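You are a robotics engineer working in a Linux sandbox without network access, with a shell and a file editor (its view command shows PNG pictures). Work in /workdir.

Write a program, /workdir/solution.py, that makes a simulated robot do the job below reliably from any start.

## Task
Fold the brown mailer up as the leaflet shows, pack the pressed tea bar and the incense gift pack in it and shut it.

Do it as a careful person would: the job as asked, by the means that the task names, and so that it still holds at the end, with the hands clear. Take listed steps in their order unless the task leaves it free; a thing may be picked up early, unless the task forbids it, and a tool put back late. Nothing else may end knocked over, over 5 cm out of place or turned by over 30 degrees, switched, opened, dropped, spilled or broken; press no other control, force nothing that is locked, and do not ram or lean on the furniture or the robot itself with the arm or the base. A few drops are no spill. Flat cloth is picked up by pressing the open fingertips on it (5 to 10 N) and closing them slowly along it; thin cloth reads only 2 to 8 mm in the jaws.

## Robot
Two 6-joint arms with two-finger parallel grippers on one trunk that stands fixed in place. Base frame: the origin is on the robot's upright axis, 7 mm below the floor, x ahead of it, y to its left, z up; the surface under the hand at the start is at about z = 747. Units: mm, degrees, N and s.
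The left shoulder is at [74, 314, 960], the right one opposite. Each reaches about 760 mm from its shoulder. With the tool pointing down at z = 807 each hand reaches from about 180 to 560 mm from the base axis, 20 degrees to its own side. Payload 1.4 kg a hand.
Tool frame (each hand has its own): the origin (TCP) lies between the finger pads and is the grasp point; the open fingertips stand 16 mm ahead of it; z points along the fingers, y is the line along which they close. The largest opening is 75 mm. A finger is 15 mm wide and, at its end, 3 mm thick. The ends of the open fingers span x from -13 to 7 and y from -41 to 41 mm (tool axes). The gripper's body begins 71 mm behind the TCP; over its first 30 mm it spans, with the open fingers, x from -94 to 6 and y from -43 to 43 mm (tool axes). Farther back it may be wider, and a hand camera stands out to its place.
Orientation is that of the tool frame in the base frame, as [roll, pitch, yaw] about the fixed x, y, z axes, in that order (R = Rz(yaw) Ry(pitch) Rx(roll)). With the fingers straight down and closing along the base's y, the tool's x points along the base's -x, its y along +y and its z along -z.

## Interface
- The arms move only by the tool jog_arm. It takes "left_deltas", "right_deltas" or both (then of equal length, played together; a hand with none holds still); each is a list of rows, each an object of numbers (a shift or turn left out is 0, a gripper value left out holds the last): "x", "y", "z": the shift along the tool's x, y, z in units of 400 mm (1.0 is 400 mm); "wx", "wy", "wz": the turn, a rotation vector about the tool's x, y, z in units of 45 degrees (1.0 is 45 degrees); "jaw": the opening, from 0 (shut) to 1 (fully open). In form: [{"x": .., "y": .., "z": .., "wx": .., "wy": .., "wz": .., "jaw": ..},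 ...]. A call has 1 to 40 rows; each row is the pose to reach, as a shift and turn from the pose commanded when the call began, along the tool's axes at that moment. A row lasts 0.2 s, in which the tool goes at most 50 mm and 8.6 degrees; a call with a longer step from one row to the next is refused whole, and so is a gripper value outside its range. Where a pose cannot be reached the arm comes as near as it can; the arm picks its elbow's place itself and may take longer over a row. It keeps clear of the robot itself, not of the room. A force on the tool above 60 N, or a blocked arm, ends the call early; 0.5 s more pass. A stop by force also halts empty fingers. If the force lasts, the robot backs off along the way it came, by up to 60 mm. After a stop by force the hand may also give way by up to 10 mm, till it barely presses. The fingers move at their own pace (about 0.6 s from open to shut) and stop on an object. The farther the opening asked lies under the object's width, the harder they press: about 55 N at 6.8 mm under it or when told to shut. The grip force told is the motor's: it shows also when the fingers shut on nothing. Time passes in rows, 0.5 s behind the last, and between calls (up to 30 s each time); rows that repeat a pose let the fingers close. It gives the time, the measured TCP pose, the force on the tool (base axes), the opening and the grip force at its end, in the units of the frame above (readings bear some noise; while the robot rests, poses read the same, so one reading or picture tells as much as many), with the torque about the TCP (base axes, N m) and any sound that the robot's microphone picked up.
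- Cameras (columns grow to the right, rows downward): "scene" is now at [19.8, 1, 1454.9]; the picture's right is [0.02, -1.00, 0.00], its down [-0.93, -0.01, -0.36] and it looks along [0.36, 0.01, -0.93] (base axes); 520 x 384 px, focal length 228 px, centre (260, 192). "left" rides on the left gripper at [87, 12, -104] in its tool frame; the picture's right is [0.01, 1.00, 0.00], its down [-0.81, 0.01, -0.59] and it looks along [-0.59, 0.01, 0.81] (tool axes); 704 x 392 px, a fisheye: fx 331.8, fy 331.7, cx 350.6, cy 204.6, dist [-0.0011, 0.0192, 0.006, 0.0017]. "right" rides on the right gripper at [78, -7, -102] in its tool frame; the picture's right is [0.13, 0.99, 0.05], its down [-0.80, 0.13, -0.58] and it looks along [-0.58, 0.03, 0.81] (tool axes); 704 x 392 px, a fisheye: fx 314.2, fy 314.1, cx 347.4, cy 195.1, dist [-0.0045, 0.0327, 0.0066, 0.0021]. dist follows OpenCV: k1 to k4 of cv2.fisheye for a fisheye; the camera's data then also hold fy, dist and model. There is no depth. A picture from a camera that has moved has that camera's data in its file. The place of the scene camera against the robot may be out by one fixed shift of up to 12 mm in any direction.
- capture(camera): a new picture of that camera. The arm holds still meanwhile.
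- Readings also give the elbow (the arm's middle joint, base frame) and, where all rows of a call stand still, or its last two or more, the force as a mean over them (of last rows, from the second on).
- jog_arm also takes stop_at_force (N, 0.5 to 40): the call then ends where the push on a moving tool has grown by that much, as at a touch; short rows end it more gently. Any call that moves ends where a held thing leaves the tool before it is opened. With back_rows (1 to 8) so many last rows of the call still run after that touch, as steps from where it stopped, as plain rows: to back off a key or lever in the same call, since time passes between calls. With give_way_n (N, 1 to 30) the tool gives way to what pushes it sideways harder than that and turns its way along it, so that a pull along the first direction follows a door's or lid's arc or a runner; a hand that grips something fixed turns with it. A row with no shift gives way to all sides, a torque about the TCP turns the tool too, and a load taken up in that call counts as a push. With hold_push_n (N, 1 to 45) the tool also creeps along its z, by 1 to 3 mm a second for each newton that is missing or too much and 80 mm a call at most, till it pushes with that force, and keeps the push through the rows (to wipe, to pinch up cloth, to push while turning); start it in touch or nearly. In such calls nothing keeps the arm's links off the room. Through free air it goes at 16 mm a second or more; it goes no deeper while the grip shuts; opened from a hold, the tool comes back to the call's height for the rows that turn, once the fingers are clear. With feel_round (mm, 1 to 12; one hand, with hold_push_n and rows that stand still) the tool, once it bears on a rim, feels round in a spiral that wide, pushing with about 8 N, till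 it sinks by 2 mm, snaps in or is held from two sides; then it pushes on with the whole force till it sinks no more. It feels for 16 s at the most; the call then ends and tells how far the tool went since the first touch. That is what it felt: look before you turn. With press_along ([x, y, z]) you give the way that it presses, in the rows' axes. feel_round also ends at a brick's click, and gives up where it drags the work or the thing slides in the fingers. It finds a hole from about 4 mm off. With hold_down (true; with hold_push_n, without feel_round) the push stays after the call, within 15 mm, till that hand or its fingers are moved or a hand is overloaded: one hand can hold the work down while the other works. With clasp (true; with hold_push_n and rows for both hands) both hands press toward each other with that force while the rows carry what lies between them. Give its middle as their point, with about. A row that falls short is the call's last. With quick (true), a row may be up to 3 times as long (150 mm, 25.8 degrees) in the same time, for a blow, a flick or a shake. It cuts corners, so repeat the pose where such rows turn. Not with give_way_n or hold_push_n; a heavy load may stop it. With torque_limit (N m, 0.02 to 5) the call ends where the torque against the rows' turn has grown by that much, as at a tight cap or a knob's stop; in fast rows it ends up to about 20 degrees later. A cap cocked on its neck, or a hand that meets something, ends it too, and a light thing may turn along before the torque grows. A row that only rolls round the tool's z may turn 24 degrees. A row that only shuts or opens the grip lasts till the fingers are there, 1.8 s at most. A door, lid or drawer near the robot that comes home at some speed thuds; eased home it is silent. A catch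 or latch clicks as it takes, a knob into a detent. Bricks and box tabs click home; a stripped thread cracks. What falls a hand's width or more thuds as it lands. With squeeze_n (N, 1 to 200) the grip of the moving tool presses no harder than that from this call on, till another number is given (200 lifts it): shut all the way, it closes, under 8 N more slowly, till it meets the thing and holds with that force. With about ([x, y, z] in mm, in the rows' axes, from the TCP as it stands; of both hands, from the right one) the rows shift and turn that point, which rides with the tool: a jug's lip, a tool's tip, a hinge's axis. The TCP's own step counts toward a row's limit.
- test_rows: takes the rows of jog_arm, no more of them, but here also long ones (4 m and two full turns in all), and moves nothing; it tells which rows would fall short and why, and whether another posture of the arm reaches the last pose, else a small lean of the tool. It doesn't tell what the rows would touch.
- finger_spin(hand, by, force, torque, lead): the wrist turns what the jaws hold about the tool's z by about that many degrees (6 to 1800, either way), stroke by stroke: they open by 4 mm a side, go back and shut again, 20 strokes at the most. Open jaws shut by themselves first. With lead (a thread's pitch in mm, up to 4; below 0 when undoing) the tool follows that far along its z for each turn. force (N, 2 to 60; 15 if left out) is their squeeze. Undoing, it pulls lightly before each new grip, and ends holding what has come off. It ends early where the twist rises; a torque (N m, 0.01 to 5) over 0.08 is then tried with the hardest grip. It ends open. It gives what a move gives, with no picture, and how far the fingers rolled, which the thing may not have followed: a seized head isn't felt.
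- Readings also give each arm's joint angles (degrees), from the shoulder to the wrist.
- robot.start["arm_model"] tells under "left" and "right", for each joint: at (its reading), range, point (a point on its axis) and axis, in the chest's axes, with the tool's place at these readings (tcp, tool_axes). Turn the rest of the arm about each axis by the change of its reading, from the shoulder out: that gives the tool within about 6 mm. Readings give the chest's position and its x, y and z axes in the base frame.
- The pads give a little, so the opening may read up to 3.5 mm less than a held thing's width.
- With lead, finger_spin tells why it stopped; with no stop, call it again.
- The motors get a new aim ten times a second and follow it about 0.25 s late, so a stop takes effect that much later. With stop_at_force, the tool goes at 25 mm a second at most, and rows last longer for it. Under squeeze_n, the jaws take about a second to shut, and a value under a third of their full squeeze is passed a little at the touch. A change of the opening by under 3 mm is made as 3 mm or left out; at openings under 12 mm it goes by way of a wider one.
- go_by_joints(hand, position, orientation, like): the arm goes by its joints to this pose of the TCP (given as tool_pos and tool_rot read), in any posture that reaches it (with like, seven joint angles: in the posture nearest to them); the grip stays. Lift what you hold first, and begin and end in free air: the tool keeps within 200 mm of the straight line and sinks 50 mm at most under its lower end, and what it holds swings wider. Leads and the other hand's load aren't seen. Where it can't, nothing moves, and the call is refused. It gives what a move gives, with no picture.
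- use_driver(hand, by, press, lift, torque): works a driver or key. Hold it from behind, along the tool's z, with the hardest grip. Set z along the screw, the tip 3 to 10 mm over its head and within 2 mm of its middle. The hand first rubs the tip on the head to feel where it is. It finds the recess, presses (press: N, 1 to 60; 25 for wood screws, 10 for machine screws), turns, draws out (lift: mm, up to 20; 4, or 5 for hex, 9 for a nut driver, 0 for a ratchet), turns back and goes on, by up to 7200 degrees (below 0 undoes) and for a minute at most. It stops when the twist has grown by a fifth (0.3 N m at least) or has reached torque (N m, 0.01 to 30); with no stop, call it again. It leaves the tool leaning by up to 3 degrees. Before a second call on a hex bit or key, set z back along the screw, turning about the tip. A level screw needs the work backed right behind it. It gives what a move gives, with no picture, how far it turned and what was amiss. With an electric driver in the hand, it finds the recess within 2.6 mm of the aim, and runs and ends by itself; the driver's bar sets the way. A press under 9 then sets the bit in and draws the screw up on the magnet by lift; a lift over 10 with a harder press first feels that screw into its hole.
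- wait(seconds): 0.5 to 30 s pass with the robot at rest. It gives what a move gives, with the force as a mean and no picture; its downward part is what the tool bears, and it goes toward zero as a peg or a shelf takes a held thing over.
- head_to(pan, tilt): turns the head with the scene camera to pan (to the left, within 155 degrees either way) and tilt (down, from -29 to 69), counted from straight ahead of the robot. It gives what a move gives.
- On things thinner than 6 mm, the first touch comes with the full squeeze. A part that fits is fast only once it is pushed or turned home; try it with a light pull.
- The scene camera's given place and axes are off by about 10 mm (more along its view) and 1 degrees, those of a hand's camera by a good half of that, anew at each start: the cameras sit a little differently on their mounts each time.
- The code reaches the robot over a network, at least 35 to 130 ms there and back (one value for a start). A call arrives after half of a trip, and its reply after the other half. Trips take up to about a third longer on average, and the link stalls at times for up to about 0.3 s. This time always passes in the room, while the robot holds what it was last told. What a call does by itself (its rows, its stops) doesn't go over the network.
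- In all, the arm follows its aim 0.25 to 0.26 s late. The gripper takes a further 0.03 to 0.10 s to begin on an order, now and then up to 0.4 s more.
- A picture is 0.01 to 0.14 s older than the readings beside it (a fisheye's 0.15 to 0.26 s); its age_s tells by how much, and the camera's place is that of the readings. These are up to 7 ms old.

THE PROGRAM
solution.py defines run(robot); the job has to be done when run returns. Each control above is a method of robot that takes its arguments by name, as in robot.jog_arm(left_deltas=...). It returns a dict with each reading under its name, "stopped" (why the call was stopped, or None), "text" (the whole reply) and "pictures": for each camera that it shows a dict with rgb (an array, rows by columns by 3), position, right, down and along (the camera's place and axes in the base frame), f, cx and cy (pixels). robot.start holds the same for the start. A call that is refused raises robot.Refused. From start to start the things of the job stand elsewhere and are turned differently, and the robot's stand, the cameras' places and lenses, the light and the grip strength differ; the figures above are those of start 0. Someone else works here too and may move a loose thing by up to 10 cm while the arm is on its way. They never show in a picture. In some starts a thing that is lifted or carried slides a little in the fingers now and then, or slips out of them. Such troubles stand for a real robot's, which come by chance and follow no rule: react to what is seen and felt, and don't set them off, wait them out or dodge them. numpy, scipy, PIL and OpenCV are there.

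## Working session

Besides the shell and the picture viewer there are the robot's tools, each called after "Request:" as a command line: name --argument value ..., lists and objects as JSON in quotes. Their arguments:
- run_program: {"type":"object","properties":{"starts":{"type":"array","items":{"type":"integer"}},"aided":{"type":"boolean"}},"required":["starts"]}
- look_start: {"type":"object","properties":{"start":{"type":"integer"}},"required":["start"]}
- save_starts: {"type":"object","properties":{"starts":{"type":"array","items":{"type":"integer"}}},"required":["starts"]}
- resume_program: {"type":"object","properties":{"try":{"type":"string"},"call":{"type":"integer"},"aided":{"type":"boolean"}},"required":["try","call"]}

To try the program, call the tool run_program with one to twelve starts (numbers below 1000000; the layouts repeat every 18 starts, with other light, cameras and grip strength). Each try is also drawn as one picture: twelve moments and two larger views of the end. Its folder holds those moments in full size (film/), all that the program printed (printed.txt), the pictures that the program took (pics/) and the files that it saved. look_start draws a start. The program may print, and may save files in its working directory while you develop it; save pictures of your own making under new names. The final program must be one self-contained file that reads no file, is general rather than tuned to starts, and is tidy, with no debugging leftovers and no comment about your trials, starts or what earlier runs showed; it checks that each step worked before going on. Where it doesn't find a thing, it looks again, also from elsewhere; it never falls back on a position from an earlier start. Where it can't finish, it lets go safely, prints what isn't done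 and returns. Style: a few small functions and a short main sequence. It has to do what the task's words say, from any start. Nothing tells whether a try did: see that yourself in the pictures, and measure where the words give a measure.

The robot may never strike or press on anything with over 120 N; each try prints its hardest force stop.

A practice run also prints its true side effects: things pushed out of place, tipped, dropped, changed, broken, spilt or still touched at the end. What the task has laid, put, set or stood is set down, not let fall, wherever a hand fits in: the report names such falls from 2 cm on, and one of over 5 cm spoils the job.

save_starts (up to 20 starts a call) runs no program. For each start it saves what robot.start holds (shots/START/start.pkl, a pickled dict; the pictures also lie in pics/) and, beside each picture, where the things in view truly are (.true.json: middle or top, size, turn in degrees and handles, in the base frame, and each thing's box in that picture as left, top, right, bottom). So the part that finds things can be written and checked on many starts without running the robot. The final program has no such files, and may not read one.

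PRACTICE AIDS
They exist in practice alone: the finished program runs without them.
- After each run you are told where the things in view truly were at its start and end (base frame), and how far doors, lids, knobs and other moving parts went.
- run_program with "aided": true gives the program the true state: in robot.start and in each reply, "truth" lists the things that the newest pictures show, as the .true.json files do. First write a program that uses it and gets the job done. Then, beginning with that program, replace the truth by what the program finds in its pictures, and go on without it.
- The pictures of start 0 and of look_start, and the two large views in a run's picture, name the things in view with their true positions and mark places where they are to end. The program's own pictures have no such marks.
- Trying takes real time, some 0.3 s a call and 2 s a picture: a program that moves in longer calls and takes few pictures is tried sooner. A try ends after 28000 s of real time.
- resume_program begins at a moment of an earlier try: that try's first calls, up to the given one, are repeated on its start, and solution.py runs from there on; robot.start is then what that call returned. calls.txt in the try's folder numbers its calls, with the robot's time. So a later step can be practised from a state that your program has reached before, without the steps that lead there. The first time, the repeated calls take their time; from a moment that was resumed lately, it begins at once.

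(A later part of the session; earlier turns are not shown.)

```bash
cd /workdir && cat src/6_moves.py
```

```text
# ---------------------------------------------------------------- handling card

class Hinge:
    """A crease that lies on the table, and hand poses in the plane in which its flap swings."""

    def __init__(self, box, panel, along=0.0, camera=None, forward=0.0):
        _, crease, way, outline = PANELS[panel]
        self.box, self.way = box, vec(*way, 0)
        self.spindle = np.cross(self.way, Z)
        self.point = vec(*crease, BOARD / 2) + along * abs(self.spindle)
        self.length = ((vec(*outline) - crease) @ way).max()
        camera = self.spindle * np.sign(self.spindle @ box.near) if camera is None else camera
        self.upright = rot(forward * np.cross(Z, camera)) @ axes(-Z, camera)

    def turn(self, angle):
        return rot(angle * self.spindle)

    def tip(self, out, up, lean, gap=0.0, inward=0.0):
        """The outer fingertip so far out from the crease, with the hand leaning outward."""
        return self.box.hand(self.point + out * self.way + up * Z, self.turn(-lean) @ self.upright,
                             gap, -inward * self.way, self.way)

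    def behind(self, angle, radius, force=0.0, lean=48.0):
        """Shut fingertips pushing on the flap's outer face."""
        turn = self.turn(angle)
        return self.box.hand(self.point + turn @ (radius * self.way - BOARD * Z),
                             self.turn(-lean) @ self.upright, push=force * turn @ Z)

    def spanning(self, tilt=0.0, gap=75.0, back=5.0, up=0.0, press=0.0, edge=(0, 0)):
        """One fingertip pressing behind the crease, the other pushing the edge in and up."""
        point = self.point - back * self.way + (BOARD / 2 + up) * Z
        pose = self.box.hand(point, self.turn(tilt - 3.5) @ self.upright, gap, -press * Z, -self.way)
        turn = self.box.axes @ self.turn(tilt)
        return pose.pushing(turn @ (edge[1] * Z - edge[0] * self.way), self.box.at(*point) + gap * turn @ self.way)


def pry(cell, arm, hinge, tilt=30, strokes=1):
    """Bend a flat flap up a little: span it, nip it lightly by its edge and tilt the hand."""
    span, wide = hinge.spanning, hinge.length
    cell.swing({arm: span(back=67 - wide, up=75)})
    cell.move({arm: [span(back=67 - wide, up=up) for up in (15, -1)]}, speed=10)
    for _ in range(strokes):
        cell.move({arm: [span(back=67 - wide, press=26, edge=(0, -4)),
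                         span(gap=wide + 7, back=6, press=28, edge=(4, -4))]}, speed=2)
        cell.grip(arm, 0, NIP)
        for stage in ((7, 32, (5, 1)), (15, 32, (5, 2)), (tilt, 32, (0, 3))), ((tilt / 2, 28, (0, 0)),):
            if arm.read.gap > wide - 12:
                cell.move({arm: [span(angle, wide + 6, press=press, edge=edge).but(gap=0)
                                 for angle, press, edge in stage]}, turn=4, rest=15)
        cell.grip(arm, arm.read.gap + 5)
        cell.move({arm: [arm.aim.but(push=np.zeros(6)), span(back=67 - wide, up=5)]}, speed=6)
    cell.move({arm: span(back=67 - wide, up=75)})


def leaning(box, way, lean, forward=0.0):
    """Tool axes with the camera toward the robot and the hand leaning one way and forward."""
    return rot(lean * np.cross(Z, way)) @ rot(forward * np.cross(Z, box.near)) @ axes(-Z, box.near)


def hold(cell, arm, point, way, lean, forward=0.0):
    """Press the card to the table with shut fingertips, the hand leaning out of the way."""
    box = cell.box
    tool = leaning(box, way, lean, forward)
    cell.swing({arm: box.hand(point + 80 * Z, tool)})
    cell.move({arm: [box.hand(point + 12 * Z, tool), box.hand(point - Z, tool)]}, speed=12)
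    cell.move({arm: box.hand(point, tool, push=-22 * Z)})


def let_go(cell, arm):
    pose = arm.aim.but(push=np.zeros(6))
    cell.move({arm: [pose, pose.but(80 * Z)]}, speed=15)


def carry(cell, middle, yaw):
    """Slide the mailer by its front wall to another place and turn, with new grasps as needed."""
    def grasp(box, along, side, gap=0, up=2):
        slant = 0.42 * gap * cosd(box.angle['front'])
        return box.hand(vec(along, -55 - slant, 18 + up), axes(-Z, side * X), gap)

    def reach(arm, along, side):
        for count, box in enumerate(stages):
            over_lid = box.angle['back'] > 20 and unit(arm.shoulder - box.origin) @ box.axes[:, 1] > -0.2
            if over_lid or room(cell, arm, grasp(box, along, side, 60)) < 4:
                return count - abs(along) / 100
        return len(stages) - abs(along) / 100

    for _ in range(6):
        box = cell.box
        start, turn = box.at(*MIDDLE)[:2], wrap(yaw - box.angle['base'])
        if abs(turn) < 4 and norm(start - middle) < 12:
            return
        stages = [box.placed(place, yaw - turn) for place in np.linspace(start, middle, 4)]
        stages += [box.placed(middle, angle) for angle in np.linspace(yaw - turn, yaw, 2 + int(abs(turn) / 8))]
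        arm, *where = max(itertools.product(cell.arms, (-70, -25, 25, 70), (1, -1)), key=lambda o: reach(*o))
        stages = stages[:math.ceil(reach(arm, *where))]
        if len(stages) < 2:
            break
        cell.park(cell.other(arm))
        cell.swing({arm: grasp(box, *where, 70, 65)})
        cell.move({arm: [grasp(box, *where, 70, 0), grasp(box, *where, 0, 0)]}, speed=8, rest=3)
        if arm.read.gap > 1:
            cell.move({arm: [grasp(stage, *where) for stage in stages]}, speed=12, turn=4)
            box = cell.box = stages[-1]
        cell.move({arm: [grasp(box, *where, *end) for end in ((0, 0), (60, 0), (60, 65))]}, speed=10)
        look(cell)
    raise Trouble('the mailer cannot be brought to the work place')


def room(cell, arm, *poses):
    """How much the poses leave to the joints' limits, the table and the robot's cross beam."""
    corners = np.vstack([part for pose in poses for part in hand_parts(pose)[2:]])
    return min(arm.margin(*poses), corners[:, 2].min() - cell.box.origin[2] - 8, corners[:, 0].min() - 168)


def raise_front(cell):
    box = cell.box
    options = [(arm, Hinge(box, 'front', along, side * X))
               for arm, along, side in itertools.product(cell.arms, (-30, 30, -65, 65), (1, -1))]
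    arm, hinge = max(options, key=lambda o: min(room(cell, o[0], o[1].spanning(gap=40), o[1].spanning(32)), 15))
    say('pry', arm.name, hinge.point, hinge.upright[:, 0])  #DEV
    pry(cell, arm, hinge, 30 + np.clip(arm.margin(hinge.spanning(32)), -6, 4), 2)

    def holding(arm):
        aside = -arm.side * box.axes[1]
        return (aside * 60).clip(-vec(45, 10, 0), vec(45, 20, 0)) + BOARD * Z, aside, 45

    def worth(arm, hinge):
        apart = (hinge.point - holding(arm)[0]) @ box.axes[1] * arm.side
        return min(room(cell, arm, hinge.tip(60, 0, 5, 75), hinge.tip(-25, 34, 8, 35)), 8) + min(apart, 70) / 3
    arm, hinge = max(options, key=lambda option: worth(*option))
    say('push', arm.name, hinge.point, hinge.upright[:, 0])  #DEV
    cell.park(cell.other(arm))
    cell.swing({arm: hinge.tip(66, 75, 4, 75)})
    hold(cell, cell.other(arm), *holding(arm))
    cell.move({arm: hinge.tip(66, 1, 4, 75)}, speed=10)
    cell.move({arm: [hinge.tip(*stage) for stage in
                     ((56, 1, 8, 70, 4), (50, 15, 8, 45, 5), (32, 28, 8, 35, 4), (3, 38, 8, 35, 5), (-14, 36, 8, 35, 6))]},
              speed=5)
    cell.wait(SETTLE)
    cell.move({arm: [hinge.tip(40, 35, 8, 60), hinge.tip(40, 90, 8, 60)]}, speed=10)
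    let_go(cell, cell.other(arm))


def sideways_arm(cell, way):
    """The arm on the side to which one of the mailer's directions points."""
    return cell.left if cell.box.axes[1] @ way > 0 else cell.right


def overfold_front(cell):
    """Fold the front wall far past upright, so that it springs back to standing."""
    hinge = Hinge(cell.box, 'front', 25 * cell.box.near[0])
    arm = sideways_arm(cell, hinge.way)
    hold(cell, cell.other(arm), vec(hinge.point[0], 30, BOARD), Y, 50)
    cell.swing({arm: hinge.tip(75, 70, 55)})
    cell.move({arm: [hinge.tip(70, 28, 55), hinge.behind(50, 42, 0, 55)]}, speed=12)
    cell.move({arm: [hinge.behind(angle, 46, angle / 20, 55) for angle in (90, 105, 120, 138)]}, speed=8)
    cell.insist(arm)
    cell.wait(SETTLE)
    cell.move({arm: [hinge.behind(110, 46, 3, 55), hinge.behind(80, 46, 0, 55), hinge.tip(90, 80, 55)]}, speed=10)
    let_go(cell, cell.other(arm))


def raise_back(cell):
    """Lift the lid by its tuck flap and push the back wall up after it."""
    box = cell.box
    hinge = Hinge(box, 'back', 25 * box.near[0])
    arm = sideways_arm(cell, hinge.way)
    pry(cell, arm, Hinge(box, 'tuck', 25 * box.near[0]), 28)
    hold(cell, cell.other(arm), vec(hinge.point[0], -8, BOARD), -Y, 28)
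    cell.swing({arm: hinge.tip(228, 70, 48)})
    cell.move({arm: [hinge.tip(224, 2, 48), hinge.tip(205, 2, 48)]}, speed=8)
    cell.move({arm: [hinge.behind(*stage) for stage in (
        (15, 202, 0, 52), (30, 195, 1, 70), (40, 150, 1, 72), (50, 110, 2, 72), (70, 52, 3, 66),
        (90, 46, 4, 66), (116, 46, 6, 66))]}, speed=12)
    cell.wait(SETTLE)
    cell.move({arm: [hinge.behind(90, 46, 3, 66), hinge.behind(50, 50, 0, 68)]}, speed=12)
    let_go(cell, cell.other(arm))


def overfold_back(cell):
    """Press the back wall far over, against a hand on the front wall."""
    front, back = (Hinge(cell.box, wall, 25 * cell.box.near[0]) for wall in ('front', 'back'))
    arm = sideways_arm(cell, back.way)
    cell.move({cell.other(arm): [front.tip(40, 85, 50), front.tip(40, 50, 60)]})

    def press(*stages):
        cell.move({arm: [back.behind(angle, radius, force, 66) for angle, radius, _, force in stages],
                   cell.other(arm): [front.behind(angle, radius + 10, force, 64) for _, radius, angle, force in stages]},
                  speed=6)
    for stage in ((60, 42, 80, 0), (78, 37, 100, 2.5), (90, 34, 114, 4.5), (105, 33, 130, 7), (120, 32, 138, 9), (140, 32, 140, 11)):
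        press(stage)
    cell.wait(SETTLE)
    snap(cell, 's')  #DEV
    press((110, 31, 110, 4), (80, 30, 80, 0), (45, 45, 45, 0))


def fold_ear(cell, name, side):
    box, arm, ear = cell.box, cell.arm_on(side), (name, side)
    end = 1 if name == 'back ear' else -1

    def behind(angle, height, radius=38, off=0):
        folded = box.folded({ear: angle})
        tool = leaning(box, side * X, 45, (30 if end > 0 else 12) * np.clip(angle / 100, 0, 1))
        point, inner = (folded.on(ear, side * (95 + radius), end * (54 + height), z) for z in (0, 1))
        reach = abs((inner - point) @ tool) @ (6, 2.5, 0) + off
        return box.hand(point - reach * (inner - point), tool, push=(inner - point) * angle / 60 * (off == 0))
    rest = box.angle[ear]
    cell.swing({arm: behind(rest, 58, 85, 22)})
    cell.move({arm: behind(rest, 26, off=22)}, speed=12)
    for stage in ((30, 26), (60, 26), (90, 22), (115, 16), (135, 10)):
        cell.move({arm: behind(*stage)}, speed=8)
    cell.wait(SETTLE)
    cell.move({arm: [behind(110, 8), behind(80, 7, off=3), behind(90, 35, 45, 70)]}, speed=10)


def level_tool(side):
    """Tool axes, from one side of the mailer, in which the fingers' long edges lie level."""
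    return axes(vec(-side * sind(47), 0, -cosd(47)), Z)


def across(box, side, v, z, gap, press=0.0):
    pose = box.hand(vec(side * 78, v, z + 3), level_tool(side), gap)
    return pose.pushing(-press * Z, box.at(side * 95, v, z))


def press_ears(cell, side):
    """Hold the front and back walls upright, and the mailer down, with a finger across each ear."""
    box, arm = cell.box, cell.arm_on(side)

    def on_ears(share, up=0.0, press=0.0):
        folded = box.folded({wall: box.angle[wall] + share * (90 - box.angle[wall]) for wall in ('front', 'back')})
        front, back = (folded.on((ear, side), side * 133, v) for ear, v in (('front ear', -102.4), ('back ear', 102.4)))
        middle = (front[1] + back[1]) / 2 + 2 + press / 3
        return across(box, side, middle, max(front[2], back[2]) + up, back[1] - front[1] - 3, press)
    cell.swing({arm: on_ears(0, 40).but(box.axes @ X * side * 90)})
    cell.move({arm: [on_ears(0, 30), on_ears(0, 8)]}, speed=15)
    cell.move({arm: [on_ears(*stage) for stage in ((0, 0, 3), (0.5, 0, 8), (1.1, 0, 14))]}, speed=3)


def press_home(cell, side):
    """Press on a rolled side wall: its tabs go into their slots, and the mailer is held."""
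    box, arm = cell.box, cell.arm_on(side)
    cell.swing({arm: across(box, side, -18, 100, 40).but(box.axes @ X * side * 90)})
    cell.move({arm: [across(box, side, -18, z, 40) for z in (85, 72)]}, speed=15)
    cell.move({arm: [across(box, side, -18, 63, 40, press) for press in (3, 20)]}, speed=3)


def draw_back(cell, side):
    """Take a hand off the mailer's side, and out of the way."""
    arm = cell.arm_on(side)
    pose = arm.aim.but(push=np.zeros(6))
    cell.move({arm: [pose, pose.but(25 * Z), pose.but(cell.box.axes @ vec(side * 110, 0, 50))]}, speed=15)


def get_under(cell, side):
    """Tip the tray by its front wall, and put the other hand's fingertips under the side that rises."""
    box, arm, helper = cell.box, cell.arm_on(side), cell.arm_on(-side)
    hinge = Hinge(box, ('outer', side), -10, forward=15)

    def grasp(gap, up=0.0, tip=0.0):
        turn, pivot = rot(-side * tip * Y), vec(-98 * side, 0, 0)
        point = box.on('front', -35 * side, -84) + up * Z
        return box.hand(pivot + turn @ (point - pivot), turn @ rot(5 * X) @ axes(-Z, -side * X), gap)
    cell.swing({helper: grasp(50, 60), arm: hinge.tip(138, 50, 48)})
    cell.move({helper: [grasp(50), grasp(0)], arm: hinge.tip(136, 3, 48)}, speed=10, rest=3)
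    cell.move({helper: grasp(0, 5, 5)}, turn=2)
    snap(cell, arm.name[0])  #DEV
    cell.move({arm: hinge.tip(108, 3, 48)}, speed=8)
    cell.move({helper: [grasp(0), grasp(50), grasp(50, 70)]}, speed=10, turn=2)


def roll_side(cell, side):
    box, arm = cell.box, cell.arm_on(side)
    hinge = Hinge(box, ('outer', side), -10, forward=15)

    def astride(inner, outer):
        """One fingertip on either side of the wall, each at its (u, z)."""
        out, down = np.subtract(outer, inner) * (1, -1)
        return box.hand(vec(side * inner[0], -8, inner[1]), leaning(box, side * X, atan2d(down, out), 30),
                        math.hypot(out, down), finger=-side * X)
    cell.move({arm: [hinge.behind(*stage) for stage in
                     ((15, 108, 0, 52), (35, 102, 1, 60), (55, 95, 1, 60), (80, 95, 2, 48))]}, speed=12)
    for stage in (((88, 100), (112, 75)), ((66, 88), (114, 45)), ((56, 68), (102, 40)), ((56, 46), (101, 32)),
                  ((62, 28), (101, 24)), ((72, 19), (101, 19))):
        cell.move({arm: astride(*stage)}, speed=6)
    cell.move({arm: astride((76, 12), (101, 12))}, speed=6)
    cell.grip(arm, 15)
    cell.grip(arm, 0, 20)
    snap(cell, 's')  #DEV
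    cell.wait(5)
    cell.move({arm: arm.aim.but(-Z, gap=13)}, rest=5, squeeze_n=200)
    cell.move({arm: [arm.aim.but(2 * Z, gap=40), astride((75, 110), (115, 110))]}, speed=10)


def fold_wing(cell, side):
    """Push a wing round with one finger, and pinch it toward the lid, which the other finger backs."""
    box, arm, wing = cell.box, cell.arm_on(side), ('wing', side)

    def behind(angle, lid, height, radius=37, off=0):
        point, inner = (box.folded({wing: angle, 'lid': lid}).on(wing, side * (87 + radius), 113 + height, z - off)
                        for z in (0, 1))
        push = (inner - point) * (1, angle < 90, 1) * (1 + angle / 50) * (off == 0)
        point = point + vec(4 * side, 3 * (angle < 90), 0)
        return box.hand(point, level_tool(side), max(57 - point[1], 20), push, finger=-Y)
    rest = box.angle[wing], box.angle['lid']
    cell.swing({arm: behind(*rest, 42, 110, 25)})
    cell.move({arm: behind(*rest, 42, off=25)}, speed=12)
    for stage in ((25, 12, 42), (50, 12, 44), (75, 8, 50), (100, 2, 58), (120, 0, 60), (142, 0, 60)):
        cell.move({arm: behind(*stage)}, speed=6)
    cell.wait(SETTLE)
    snap(cell, 's', arm.name[0])  #DEV
    cell.move({arm: [behind(110, 0, 60), behind(85, 0, 60, off=3), behind(85, 0, 60, off=70)]}, speed=10)


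def fold_tuck(cell):
    """Take the tuck flap by its faces and bend it forward."""
    box, arm = cell.box, cell.right

    def holding(tuck, lid, gap=0, radius=18):
        point = box.folded({'tuck': tuck, 'lid': lid}).on('tuck', 20, 217.6 + radius)
        return box.hand(point, rot((tuck + lid) * X) @ rot(12 * Y) @ axes(-Z, X), gap)
    rest = box.angle['tuck'] + 15, box.angle['lid']
    cell.swing({arm: holding(70, 0, 70, 90)})
    cell.move({arm: [holding(*rest, 70, 70), holding(*rest, 70)]}, speed=12)
    cell.grip(arm, 0)
    for stage in ((50, -5), (75, -10), (98, -14)):
        cell.move({arm: holding(*stage)}, turn=3)
    cell.wait(SETTLE)
    cell.move({arm: [holding(60, -3), holding(60, -3, 50, 20), holding(60, -3, 50, 80)]}, speed=12, turn=4)


def shut_lid(cell):
    """Wedge the lid and its tuck flap between the fingers, swing them in, and press the lid down."""
    box, arm = cell.box, cell.right

    def fork(point, lean, gap=38, press=0.0, finger=-1):
        return box.hand(point + 2 * Z, rot(lean * X) @ rot(22 * Y) @ axes(-Z, X), gap, -press * Z, finger * Y)

    def on_tuck(tuck, lid, lean, press=0.0, off=0.0):
        return fork(box.folded({'tuck': tuck, 'lid': lid}).on('tuck', 0, 217.6 + 33, -off), lean, press=press)

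    def on_lid(lid, lean, gap, press, back=38):
        return fork(box.folded({'lid': lid}).on('lid', 0, 217.6 - back, 0), lean, gap, press, 1)
    tuck, lid = box.angle['tuck'], box.angle['lid']
    above = on_tuck(tuck, lid, 16, off=30)
    cell.swing({arm: above.but(box.axes @ vec(0, -50, 10))})
    cell.move({arm: [above, on_tuck(tuck, lid, 10)]}, speed=12)
    cell.follow(arm, [on_tuck(*stage) for stage in (
        (75, 17, 4, 2), (90, 24, 0, 3), (108, 25, 0, 4), (122, 31, 0, 4), (122, 41, 8, 4), (122, 51, 16, 4),
        (121, 61, 24, 3), (119, 69, 30, 3))], speed=5)
    snap(cell, 's', 'r')  #DEV
    for stage in ((70, 14, 60, 3), (80, 4, 70, 4), (90, -4, 70, 5), (90, -4, 70, 10, 22)):
        cell.move({arm: on_lid(*stage)}, speed=5, turn=3)
    cell.wait(SETTLE)
    let_go(cell, arm)


NIP = 14.0  # the light squeeze that lifts a flap by its edge
SETTLE = 15.0  # seconds in which a crease that is held takes its set
```

```bash
cd /workdir && cat src/4_vision.py && cat dev/hooks.py
```

```text
# ---------------------------------------------------------------- pictures

# The outline of a finger as its camera sees it, from the middle of its tip's inner edge.
FINGER = vec((-55.9, 2.1, -60), (-6.3, -0.5, -2), (5.8, 0, -0.3), (7, 2.5, -0.8),
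             (7.8, 6.8, -29.2), (9.1, 23.2, -71.8))


def sample(image, pixels):
    """The image's values at an array of (column, row)."""
    pixels = np.atleast_2d(pixels).astype(np.float32)
    grid = pixels.reshape(len(pixels), -1, 2)
    values = cv2.remap(image, grid, None, cv2.INTER_CUBIC, borderMode=cv2.BORDER_REPLICATE)
    return values.reshape(pixels.shape[:-1] + image.shape[2:])


def block(*spans):
    return vec(*itertools.product(*spans))


def hand_parts(pose):
    """The fingers, body and camera of a hand, each as the corners of a convex piece."""
    finger = np.r_[block((-7, 7), (0, 3), (0,)), block((-70, 9), (0, 26), (-72, -84))]
    parts = [(finger + Y * pose.gap / 2) * (1, side, 1) for side in (1, -1)]
    parts += [block((-94, 9), (-45, 45), (-78, -125)), block((-78, -10), (-34, 34), (-125, -225))]
    parts += [block((0, 105), (-22, 22), (-105, -150))]
    return [pose.p + part @ pose.R.T for part in parts]


def arm_parts(arm, pose):
    """The upper arm, the forearm, the wrist and the motor that stands out from the wrist."""
    joints, spindles, _, _ = arm.chain(arm.solve(pose))
    ball = 33 * unit(block(*[(-1, 0, 1)] * 3))
    motor = [joints[4] + arm.side * spindles[4] * out for out in (55, 85)]
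    return [np.r_[a + ball, b + ball] for a, b in [*zip(joints[1:4], joints[2:5]), motor]]


class View:
    """A picture, with the best knowledge of where it was taken from."""

    def __init__(self, picture):
        self.lens = {key: value for key, value in picture.items() if key != 'rgb'}
        self.eye = vec(*picture['position'])
        self.axes = np.c_[picture['right'], picture['down'], picture['along']]
        self.rgb = cv2.GaussianBlur(picture['rgb'].astype(np.float32), (0, 0), 0.7) + 6
        self.warmth = np.log(self.rgb[..., 0] / self.rgb[..., 2])
        self.hidden = (self.rgb.max(2) < 14).astype(np.uint8)
        self.hidden[[0, -1]] = self.hidden[:, [0, -1]] = 1
        self.pivot, self.doubt = self.eye, np.zeros(6)

    def project(self, points):
        lens, local = self.lens, (points - self.eye) @ self.axes
        off = norm(local[..., :2]) + 1e-9
        angle = np.arctan2(off, local[..., 2])
        if 'dist' in lens:
            angle = np.minimum(angle, 1.8)
            radius = angle * np.polyval([*lens['dist'][::-1], 1], angle ** 2)
        else:
            radius = np.tan(np.minimum(angle, 1.5))
        focal = vec(lens['f'], lens.get('fy', lens['f']))
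        return local[..., :2] * (radius / off)[..., None] * focal + (lens['cx'], lens['cy'])

    def across(self, points, ways, outward):
        """Edges in the picture: their pixels, their normals, and pixels per mm outward."""
        pixels = self.project(points)
        normals = unit(self.project(points + 0.1 * ways) - pixels)[:, ::-1] * (1, -1)
        scale = dot(normals, self.project(points + 0.1 * outward) - pixels) / 0.1
        return pixels, normals * np.sign(scale)[:, None], abs(scale)

    def hide(self, corners):
        """Mark what a convex piece of the robot covers."""
        points = (corners[:, None] + corners[None]).reshape(-1, 3) / 2
        points = points[unit(points - self.eye) @ self.axes[:, 2] > 0]
        if len(points) > 2:
            cv2.fillConvexPoly(self.hidden, cv2.convexHull(self.project(points).astype(np.int32)), 1)

    def shows(self, pixels, margin=4):
        grown = cv2.dilate(self.hidden, np.ones((2 * margin + 1,) * 2))
        return sample(grown.astype(np.float32), pixels) < 0.5

    def nudge(self, change):
        turn = rot(change[3:])
        self.eye = self.pivot + change[:3] + turn @ (self.eye - self.pivot)
        self.axes, self.pivot = turn @ self.axes, self.pivot + change[:3]

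    def learn_colours(self, mailer):
        """How warm the card and the table look in this picture."""
        around = self.project(mailer.origin + block(range(-260, 261, 10), range(-260, 261, 10), (0,)))
        seen = sample(self.warmth, around[self.shows(around, 8)].reshape(-1, 2).tolist() + [(0, 0)])
        cold, warm = np.percentile(seen, (5, 97))
        for _ in range(3):
            middle = (cold + warm) / 2
            cold, warm = np.median(seen[seen <= middle]), np.percentile(seen[seen >= middle], 70)
        self.cold, self.warm = cold, max(warm, cold + 0.5)


def match_rims(view, mailer, rims, reach):
    """Find the card's outline against the table near where the model has it.

    Gives the numbers of the rim points found, their outward directions, the pixels per mm
    that way, and by how many pixels each has to move outward.
    """
    points, ways, normals, _ = rims
    rays = unit(points - view.eye)
    outward = unit(np.cross(ways, rays))
    outward *= np.sign(dot(outward, np.cross(ways, normals)))[:, None]
    points = points + normals * BOARD / 2 * np.sign(dot(normals, outward))[:, None]
    pixels, across, scale = view.across(points, ways, outward)
    beyond = points + outward * np.maximum(vec(1, 4)[:, None], vec(1, 3.5)[:, None] / (scale + 0.01))[..., None]
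    free = np.isinf(mailer.depth(view.eye, unit(beyond - view.eye))).all(0)
    chosen = np.flatnonzero(free & view.shows(pixels))
    if not len(chosen):
        return chosen, outward[chosen], scale[chosen], scale[chosen]
    offsets = np.arange(-reach - 3, reach + 3.01, 0.25)
    lines = pixels[chosen, None] + across[chosen, None] * offsets[:, None]
    card = (sample(view.warmth, lines) - view.cold) / (view.warm - view.cold)
    brown = sample(view.rgb[..., 0] - np.float32(np.exp(view.cold)) * view.rgb[..., 2], lines)
    drop = (brown[:, 8:-16] - brown[:, 16:-8]) * (card[:, :-24] > 0.7) * (abs(card[:, 24:]) < 0.25)
    drop *= view.shows(lines[:, 12:-12], 2) * (1 - 0.5 * abs(offsets[12:-12]) / reach)
    found = drop.max(1) > 4
    chosen = chosen[found]
    return chosen, outward[chosen], scale[chosen], offsets[12:-12][drop[found].argmax(1)]


def fit(mailer, views, doubt, reaches=(20, 14, 9, 6, 4, 3)):
    """Move the model, and each view within its own doubt, until their outlines agree.

    doubt holds how far the origin and the angles may be off. Gives the number of rim points
    that agree, and the doubt that is left.
    """
    doubts = np.concatenate([doubt] + [view.doubt for view in views])
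    moved = np.zeros(len(doubts))
    for view in views:
        view.learn_colours(mailer)
    for reach in reaches:
        rims, rows, misses, widths = mailer.rims(), [], [], []
        for k, view in enumerate(views):
            near = reach if 'dist' in view.lens else max(reach / 3, 1.5)
            chosen, outward, scale, miss = match_rims(view, mailer, rims, near)
            row = np.zeros((len(chosen), len(doubts)))
            row[:, :len(doubt)] = np.einsum('nij,nj->ni', rims[3][chosen], outward)
            lever = np.radians(np.cross(rims[0][chosen] - view.pivot, outward))
            row[:, len(doubt) + 6 * k:][:, :6] = -np.c_[outward, lever]
            rows.append(row * scale[:, None] * doubts)
            misses.append(miss)
            widths.append(np.full(len(miss), near / 4))
        rows, misses, widths = np.vstack(rows), np.concatenate(misses), np.concatenate(widths)
        step = np.zeros(len(doubts))
        for _ in range(8):
            weights = 0.3 / (widths ** 2 + (rows @ step - misses) ** 2)
            system = rows.T @ (rows * weights[:, None]) + np.eye(len(doubts))
            step = np.linalg.solve(system, rows.T @ (weights * misses) - moved)
        moved += step
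        change = step * doubts
        mailer.origin = mailer.origin + change[:3]
        mailer.angle = {name: mailer.angle[name] + by for name, by in zip(NAMES, change[3:])}
        for view, by in zip(views, change[len(doubt):].reshape(-1, 6)):
            view.nudge(by)
    left = np.sqrt(np.diag(np.linalg.inv(system))) * doubts
    return int((abs(rows @ step - misses) < 1.5 * widths).sum()), left[:len(doubt)]


def doubts(place=0.0, yaw=0.0, angles=(), others=0.0, height=0.0):
    return vec(place, place, height, yaw, *(dict(angles).get(name, others) for name in NAMES[1:]))


def find_blank(view):
    """Search the head's picture for the flat blank, at any place, turn and likely height."""
    cell, best = 5, (0.55, None)
    for height in (725, 755):
        x, y = np.meshgrid(np.arange(-150, 1000, cell), np.arange(-850, 850, cell))
        pixels = view.project(np.dstack([x, y, np.full(x.shape, height)]))
        warmth, shown = sample(view.warmth, pixels), view.shows(pixels, 1)
        cold = np.percentile(warmth[shown & (abs(x - 430) < 200) & (abs(y) < 550)], 20)
        card = ((warmth - cold - 0.45) * 4).clip(-1, 1).astype(np.float32) * shown
        x, y = np.meshgrid(*[np.arange(-310, 311, cell)] * 2)
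        for yaw in range(0, 360, 4):
            flat = (2 * np.dstack([x, y]) @ rot(yaw * Z)[:2, :2] + 600).clip(0, 1199).astype(int)
            inside = (PANEL_MAP[flat[..., 1], flat[..., 0]] < 255).astype(np.float32)
            ring = cv2.dilate(inside, np.ones((9, 9))) - inside
            shape = (inside / inside.sum() + -ring / ring.sum()) / 2
            _, score, _, (i, j) = cv2.minMaxLoc(cv2.matchTemplate(card, shape, cv2.TM_CCORR))
            if score > best[0]:
                best = score, Mailer((160 + cell * i, -540 + cell * j, 740), wrap(yaw))
    return best[1]


def find_mount(view, gap):
    """Correct a hand camera's place in its tool's axes, from the outline of the open fingers."""
    points, ways = [], []
    for side in (1, -1):
        corners = (FINGER + Y * gap / 2) * (1, side, 1)
        for a, b, count in zip(corners, corners[1:], (12, 3, 2, 8, 10)):
            points += list(np.linspace(a, b, count + 2)[1:-1])
            ways += [side * unit(b - a)] * count
    points, ways = np.array(points), np.array(ways)
    outward = unit(np.cross(ways, points - view.eye))
    light = view.rgb.max(2)
    shifts = block(*[np.arange(-19.2, 19.3, 1.6)] * 3)
    pixels, across = view.project(points - shifts[:, None]), view.across(points, ways, outward)[1]
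    smooth = cv2.GaussianBlur(np.log(light + 14), (0, 0), 1.5)
    scores = np.tanh(4 * (sample(smooth, pixels + 3 * across) - sample(smooth, pixels - 3 * across)))
    eye, turn, change = view.eye, view.axes, np.r_[shifts[scores.mean(1).argmax()], 0, 0, 0]

    def misses(change, goals=0.0):
        view.eye, view.axes = eye + change[:3], turn @ rot(change[3:])
        return np.r_[dot(view.project(points) - goals, across) / 0.4, change / vec(5, 5, 5, 0.4, 0.4, 0.4)]
    for reach in (5, 3, 2):
        misses(change)
        offsets = np.arange(-reach - 1, reach + 1.01, 0.125)
        lines = view.project(points)[:, None] + across[:, None] * offsets[:, None]
        values = sample(light, lines)
        goals = lines[np.arange(len(lines)), 8 + (values[:, 16:] - values[:, :-16]).argmax(1)]
        change = least_squares(misses, change, args=(goals,), loss='cauchy', f_scale=reach).x
    return eye + change[:3], turn @ rot(change[3:])


# ---------------------------------------------------------------- DEV HOOKS
import pickle, base64, zlib, traceback, time, builtins, sys, types
np.set_printoptions(precision=1, suppress=True, linewidth=200)
_out = open('out.txt', 'w')
def say(*a): _out.write(' '.join('%.1f' % x if isinstance(x, float) else str(x) for x in a) + '\n'); _out.flush()
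TN = {'front wall': 'front', 'back wall': 'back', 'lid': 'lid', 'tuck flap': 'tuck'}
for _s, _k in (('left', -1), ('right', 1)):
    for _a, _b in (('front ear', 'front ear'), ('back ear', 'back ear'), ('outer wall', 'outer'), ('wall top', 'top'), ('inner wall', 'inner'), ('lid wing', 'wing')): TN[_s + ' ' + _a] = (_b, _k)
def sn(n): return {'front': 'F', 'back': 'B', 'lid': 'Lid', 'tuck': 'Tk', 'base': 'yaw'}[n] if isinstance(n, str) else 'LR'[n[1] > 0] + ''.join(w[0] for w in n[0].split())
def angs(a): return ' '.join('%s=%.0f' % (sn(n), a[n]) for n in NAMES if n in a and abs(a[n]) > 1.5)
class Spy:
    def __init__(s, robot):
        s.r = robot; s.n = 0; s.start = robot.start; s.Refused = robot.Refused; s.T = {}; s.A = {}; s.pics = []; s.c = None; s.verbose = 0; s.shown = {}; s.take(robot.start)
    def take(s, r):
        new = {}
        for t in r.get('truth', []):
            s.T[t['name']] = t
            if 'now' in t: new[TN[t['name'][13:]]] = t['now']
        m = s.T.get('brown mailer')
        for wall, end in (('front', -1), ('back', 1)):
            for t in r.get('truth', []):
                if wall not in new and t['name'].endswith(wall + ' ear') and m and m['tilt'] < 1:
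                    ax = np.array(t['axis']) @ rot(m['yaw'] * Z); ax = ax * (1 if ax[2] > 0 else -1)
                    if ax[2] > .2: new[wall] = atan2d(ax[2], end * ax[1])
        s.A |= new
        m = s.T.get('brown mailer')
        if m: new['M'] = (int(m['centre'][0]), int(m['centre'][1]), int(m['centre'][2]), int(m['yaw']), m['tilt'])
        ch = {k: v for k, v in new.items() if (v != s.shown.get(k) if k == 'M' else abs(v - s.shown.get(k, 0)) > .7)}
        if s.verbose: s.shown |= ch
        return ' '.join('M%s' % (v,) if k == 'M' else '%s=%.0f' % (sn(k), v) for k, v in ch.items())
    def __getattr__(s, name):
        def call(**kw):
            r = getattr(s.r, name)(**kw); s.n += 1; tr = s.take(r)
            if name == 'capture': s.pics.append((s.n, kw['camera'], r['pictures'][kw['camera']]))
            ex = [l for l in r['text'].split('\n') if not l.startswith(('left_', 'right_', 'left joints', 'right joints', 'chest', 'head', 'clock', 'stops so'))] if name != 'capture' else []
            if ex or s.verbose and (name != 'capture' or tr):
                o = []
                if s.c and s.c.box and name == 'jog_arm':
                    s.c.note(r); b = s.c.box
                    for a in s.c.arms:
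                        if a.name + '_deltas' in kw: o.append('%s%s F%s g%.1f/%.0f' % (a.name[0], (a.pose.p - b.origin) @ b.axes, (np.array(r[a.name + '_force']) @ b.axes).round().astype(int), a.read.gap, r[a.name+'_gripper_force']))
                say(s.n, *o, '|', tr, *ex)
            return r
        return call
FITS = []
_fit = fit
def fit(mailer, views, doubt, *a):
    before = (mailer.origin.copy(), dict(mailer.angle)); vs = [(v.lens, v.eye, v.axes, v.pivot, v.doubt, np.packbits(v.hidden), v.raw) for v in views]
    r = _fit(mailer, views, doubt, *a)
    FITS.append(dict(n=SPY.n, before=before, after=(mailer.origin.copy(), dict(mailer.angle)), views=vs, poses=[(v.eye, v.axes) for v in views], doubt=doubt, args=a, truth=dict(SPY.A), T=SPY.T.get('brown mailer'), result=r))
    return r
_vi = View.__init__
def _init(s, p): _vi(s, p); s.raw = p['rgb']
View.__init__ = _init
def pack_state(c):
    P = lambda p: None if p is None else (p.p, p.R, p.gap, p.push)
    d = {k: v for k, v in c.__dict__.items() if k not in ('robot', 'left', 'right', 'arms', 'reply', 'box', 'surveys')}
    return dict(d=d, box=c.box and (c.box.origin, c.box.angle), surveys=[(p, [(a.name, q, w, P(s)) for a, q, w, s in S]) for p, S in c.surveys], A=SPY.A, T=SPY.T,
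                arms=[(a.errors, a.way, a.mount, P(a.aim), P(a.command), a.adrift) for a in c.arms], n=SPY.n)
def mark(c, name):
    c.wait(0.5); say('MARK', name, SPY.n, 't', c.reply['clock'], '| true', angs(SPY.A)); pickle.dump(pack_state(c), open(f'state_{name}.pkl', 'wb'))
def restore(c):
    s = pickle.loads(zlib.decompress(base64.b64decode(STATE))); c.__dict__ |= s['d']; SPY.n += s['n']; SPY.A = s['A'] | SPY.A; SPY.T = s['T'] | SPY.T
    c.box = Mailer(s['box'][0], 0); c.box.angle = s['box'][1]
    c.surveys = [(p, [(getattr(c, a), q, w, Pose(*x)) for a, q, w, x in S]) for p, S in s['surveys']]
    for a, (e, w, m, aim, cmd, ad) in zip(c.arms, s['arms']): a.errors, a.way, a.mount, a.aim, a.command, a.adrift = e, w, m, Pose(*aim), Pose(*cmd), ad
def snap(c, *cams):
    for k in cams: c.robot.capture(camera={'s': 'scene', 'l': 'left', 'r': 'right'}[k]); say('  pic', len(SPY.pics) - 1, k)
def run(robot):
    global SPY
    SPY = Spy(robot); c = SPY.c = Cell(SPY)
    try:
        if STATE: restore(c)
        trial(c)
    except Exception: say(traceback.format_exc())
    finally:
        say('END', SPY.n, '| true', angs(SPY.A)); pickle.dump((SPY.pics, FITS), open('log.pkl', 'wb'))
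def watch_pose(c, arm):
    return Pose(vec(340, 270 * arm.side, c.box.origin[2] + 150), rot(-15 * arm.side * X) @ axes(-Z, vec(-.3, arm.side, 0)))
def report(c, r=None):
    m = SPY.T['brown mailer']; b = c.box
    say('  fit', r and r[0], 'origin', b.origin, 'err', b.origin[:2] - m['centre'][:2], '%.1f' % wrap(b.angle['base'] - m['yaw']), '|', angs(b.angle), '| true', angs(SPY.A))
def look(c, expect={}, doubt={}, cheat=True):
    v, SPY.verbose = SPY.verbose, 0
    c.swing({a: watch_pose(c, a) for a in c.arms}, rest=2)
    c.box = c.box.folded(expect)
    report(c, fit(c.box, [c.view(), c.view(c.left), c.view(c.right)], doubts(8, 3, doubt, 4), (30, 20, 14, 9, 6, 4, 3))); say('  pics', len(SPY.pics) - 3)
    if cheat: c.box.angle |= SPY.A
    SPY.verbose = v
```

```bash
cd /workdir && for f in t8 t9 t10 t11 t12 t13 t14 t15; do echo "## $f"; cat dev/$f.py; done; cat dev/geo.py; cat o; cat m.py; ls runs; ls tmp
```

```text
## t8
def do_side(c,side):
    arm=c.arm_on(side)
    SPY.verbose=0
    pry(c,arm,Hinge(c.box,('inner',side),-22,forward=10),30)
    hold(c,c.other(arm),vec(-35*side,-28,3),-side*X,20,12)
    SPY.verbose=1
    fold_ear(c,'back ear',side); fold_ear(c,'front ear',side); snap(c,arm.name[0])
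    mark(c,'ears%d'%side)
    roll_side(c,side); snap(c,arm.name[0])
    let_go(c,c.other(arm))
    look(c,{(n,side):88 for n in ('front ear','back ear','outer','top','inner')},{})
    mark(c,'side%d'%side)
def trial(c):
    overfold_front(c); raise_back(c); mark(c,'half')
    SPY.verbose=1
    overfold_back(c); assert SPY.A['back']>72
    SPY.verbose=0
    look(c,{'front':82,'back':82,'tuck':10},{'front':8,'back':8})
    mark(c,'back')
    carry(c,vec(442,0),-90)
    mark(c,'away')
    assert SPY.A['back']>72
    do_side(c,1)
## t9
def ears(c,side):
    arm=c.arm_on(side)
    pry(c,arm,Hinge(c.box,('inner',side),-22,forward=10),30)
    hold(c,c.other(arm),vec(-35*side,-28,3),-side*X,20,16)
    fold_ear(c,'back ear',side); fold_ear(c,'front ear',side)
def trial(c):
    let_go(c,c.left); c.move({c.left:c.left.aim.but(150*Y+30*Z)})
    c.move({c.right:c.right.aim.but(60*Z)})
    ears(c,-1)
    mark(c,'ears')
    SPY.verbose=1
    let_go(c,c.right); c.move({c.right:c.right.aim.but(-150*Y+30*Z)})
    press_ears(c,-1); snap(c,'l','r')
    roll_side(c,1); snap(c,'r')
    let_go(c,c.left)
    look(c,{(n,1):88 for n in ('front ear','back ear','outer','top','inner')},{})
    mark(c,'side1')
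## t10
def trial(c):
    let_go(c,c.right); c.move({c.right:c.right.aim.but(-150*Y+30*Z),c.left:c.left.aim.but(70*Z)})
    look(c,SPY.A)
    c.swing({c.right:Hinge(c.box,('outer',1),-20,forward=12).tip(138,90,48)})
    SPY.verbose=1
    press_ears(c,-1); snap(c,'l','r')
    roll_side(c,1); snap(c,'r')
    let_go(c,c.left)
    look(c,{(n,1):88 for n in ('front ear','back ear','outer','top','inner')},{})
    mark(c,'side1')
## t11
def trial(c):
    SPY.verbose=1
    c.box.angle['back']=78
    press_ears(c,-1); c.wait(2)
    press_home(c,1); snap(c,'l','r'); c.wait(10)
    let_go(c,c.left); c.move({c.left:c.left.aim.but(100*Y)})
    pry(c,c.left,Hinge(c.box,('inner',-1),-30,forward=12),24)
    assert SPY.A['inner',-1]>5
    roll_side(c,-1); snap(c,'l')
    press_home(c,-1)
    let_go(c,c.left);let_go(c,c.right)
    look(c,{(n,-1):88 for n in ('front ear','back ear','outer','top','inner')},{})
    mark(c,'tray')
## t12
def trial(c):
    c.box.angle['back']=78
    press_ears(c,-1); c.wait(2)
    press_home(c,1)
    let_go(c,c.left);let_go(c,c.right)
    c.move({c.left:c.left.aim.but(100*Y),c.right:c.right.aim.but(-100*Y)})
    look(c,SPY.A)
    mark(c,'right')
    SPY.verbose=1
    get_under(c,-1); snap(c,'l')
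    c.move({c.right:c.right.aim.but(-140*Y+30*Z)})
    press_home(c,1)
    roll_side(c,-1); snap(c,'l')
    c.move({c.left:c.left.aim.but(100*Y)})
    press_home(c,-1)
    let_go(c,c.left);let_go(c,c.right)
    c.move({c.left:c.left.aim.but(100*Y),c.right:c.right.aim.but(-100*Y)})
    look(c,{(n,-1):88 for n in ('front ear','back ear','outer','top','inner')},{})
    mark(c,'tray')
## t13
def trial(c):
    get_under(c,-1)
    c.move({c.right:c.right.aim.but(-140*Y+30*Z)})
    SPY.verbose=1
    press_home(c,1)
    SPY.verbose=0
    roll_side(c,-1)
    draw_back(c,-1)
    SPY.verbose=1
    press_home(c,-1)
    SPY.verbose=0
    draw_back(c,-1);draw_back(c,1)
    look(c,{(n,-1):88 for n in ('front ear','back ear','outer','top','inner')},{})
    mark(c,'tray')
    for side in (1,-1):
        press_home(c,-side)
        SPY.verbose=1
        fold_wing(c,side)
        SPY.verbose=0
        draw_back(c,-side)
    look(c,{('wing',1):85,('wing',-1):85},{})
    mark(c,'wings')
    carry(c,vec(395,-40),0)
    mark(c,'last')
    SPY.verbose=1
    back_stop(c); fold_tuck(c); snap(c,'s','r')
    c.box.angle|=SPY.A
    mark(c,'tuck')
    shut_lid(c); snap(c,'s','r'); c.wait(20); snap(c,'r')
## t14
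def trial(c):
    for side in (1,-1):
        press_home(c,-side)
        SPY.verbose=1
        fold_wing(c,side)
        SPY.verbose=0
        draw_back(c,-side)
        assert SPY.A['wing',side]>60
    look(c,{('wing',1):85,('wing',-1):85},{})
    mark(c,'wings')
    SPY.verbose=1
    hold(c,c.left,vec(-95.5,-5,62),-X,48)
    fold_tuck(c); snap(c,'s','l')
    c.box.angle|=SPY.A
    mark(c,'tuck')
    shut_lid(c); snap(c,'s','l'); c.wait(20); snap(c,'r')
## t15
def trial(c):
    SPY.verbose=1
    shut_lid(c); snap(c,'s','l'); draw_back(c,-1); c.wait(30); snap(c,'r')
import sys,json,glob,pickle
sys.path.insert(0,'/workdir/tmp')
from core import *
np.set_printoptions(precision=1,suppress=True,linewidth=200)
L,R=Arm('left',1),Arm('right',-1)
def truth(k):
    T={}
    for f in glob.glob(f'/workdir/shots/{k}/pics/*.true.json'):
        for t in json.load(open(f))['things']: T[t['name']]=t
    return T
def cloud(pose):
    out=[]
    for part in hand_parts(pose):
        for s in np.linspace(0,.5,6): out.append((part[:,None]*s+part[None]*(1-s)).reshape(-1,3))
    return np.vstack(out)
def beam_clear(pose):
    P=cloud(pose); d=np.maximum(np.maximum(vec(0,-420,830)-P,P-vec(170,420,890)),0); return norm(d).min()
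def apart(a,b):
    from scipy.spatial import cKDTree
    return cKDTree(cloud(a)).query(cloud(b))[0].min()
from scipy.spatial import ConvexHull
_g=np.mgrid[-230:231:4,-115:275:4].reshape(2,-1).T
_n=PANEL_MAP[2*_g[:,1]+600,2*_g[:,0]+600]
CARD=np.r_[np.c_[_g,np.full(len(_g),1.5)][_n<255],RIM]; CARD_N=np.r_[_n[_n<255],RIM_PANEL]
PN=['f+','f-','body','neck','cam','upper','fore','wrist','motor']
def card_points(box):
    T,S=map(np.array,zip(*box.frames().values())); return S[CARD_N]+np.einsum('nij,nj->ni',T[CARD_N],CARD)
def clear(arm,pose,box,skip=(),lim=12,first=0):
    P=card_points(box); out={}
    for n,part in list(zip(PN,hand_parts(pose)+arm_parts(arm,pose)))[first:]:
        E=ConvexHull(part).equations; d=(P@E[:,:3].T+E[:,3]).max(1)-1.5
        for k in np.unique(CARD_N[d<lim]):
            if NAMES[k] not in skip: out[n,NAMES[k]]=round(d[CARD_N==k].min())
        if n not in('f+','f-') and part[:,2].min()-box.origin[2]<lim: out[n,'table']=round(part[:,2].min()-box.origin[2])
    return ' '.join('%s/%s:%d'%(a,b if isinstance(b,str) else b[0]+'LR'[b[1]>0],v) for (a,b),v in out.items())
#!/bin/bash
d=$(ls -dt /workdir/runs/* | head -1); date; echo $d; cat $d/out.txt | tail -n ${1:-80}; tail -5 $d/printed.txt
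import sys,glob,pickle,cv2,numpy as np,os
# montage of logged pictures: m.py [run] [indices] [cols] [scale]
if os.path.exists('tmp/a.png'): os.remove('tmp/a.png')
d=sorted(glob.glob('runs/*'),key=os.path.getmtime)[-1] if sys.argv[1]=='-' else glob.glob('runs/%s*'%sys.argv[1])[0]
L=pickle.load(open(d+'/log.pkl','rb'))[0]
idx=eval(sys.argv[2]) if len(sys.argv)>2 and sys.argv[2]!='-' else range(len(L))
cols=int(sys.argv[3]) if len(sys.argv)>3 else 2
sc=float(sys.argv[4]) if len(sys.argv)>4 else 1
ims=[]
for i in idx:
    if i>=len(L): continue
    n,c,p=L[i];a=p['rgb'][:,:,::-1]
    a=cv2.resize(a[90:247,119:401],(704,392),interpolation=cv2.INTER_CUBIC) if c=='scene' else a[::-1,::-1].copy()
    a=cv2.resize(a,None,fx=sc,fy=sc,interpolation=cv2.INTER_AREA if sc<1 else cv2.INTER_CUBIC)
    cv2.putText(a,f'{i} {c} #{n}',(5,20),0,.6,(0,255,255),2);ims.append(a)
while len(ims)%cols: ims.append(ims[0]*0)
cv2.imwrite('tmp/a.png',np.vstack([np.hstack(ims[i:i+cols]) for i in range(0,len(ims),cols)]))
print(d,len(L))
003_start0
004_start0
005_start0
005_start17
006_start17
007_start17
008_start17
009_start17
010_start17
011_start17
012_start17
013_start17
014_start17
014_start35
015_start10
015_start4
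015_start7
016_start17
017_start17
018_start17
019_start17
020_start17
021_start17
022_start17
023_start17
024_start17
025_start17
026_start17
027_start17
028_start17
029_start17
030_start17
031_start17
032_start17
033_start17
034_start17
035_start17
036_start17
037_start17
038_start17
039_start17
040_start17
041_start17
042_start17
043_start17
044_start17
045_start17
046_start17
047_start17
a.png
all0.png
all1.png
all15.pkl
avg.npy
b.png
cams.pkl
core.py
g1.py
g2.py
g3.py
heads.pkl
id.py
k.py
log.pkl
mounts.pkl
out.txt
r1.py
v1.py
v10.py
v2.py
v3.py
v4.py
v5.py
v6.py
v7.py
v8.py
v9.py
w1.py
w2.py
w3.py
```

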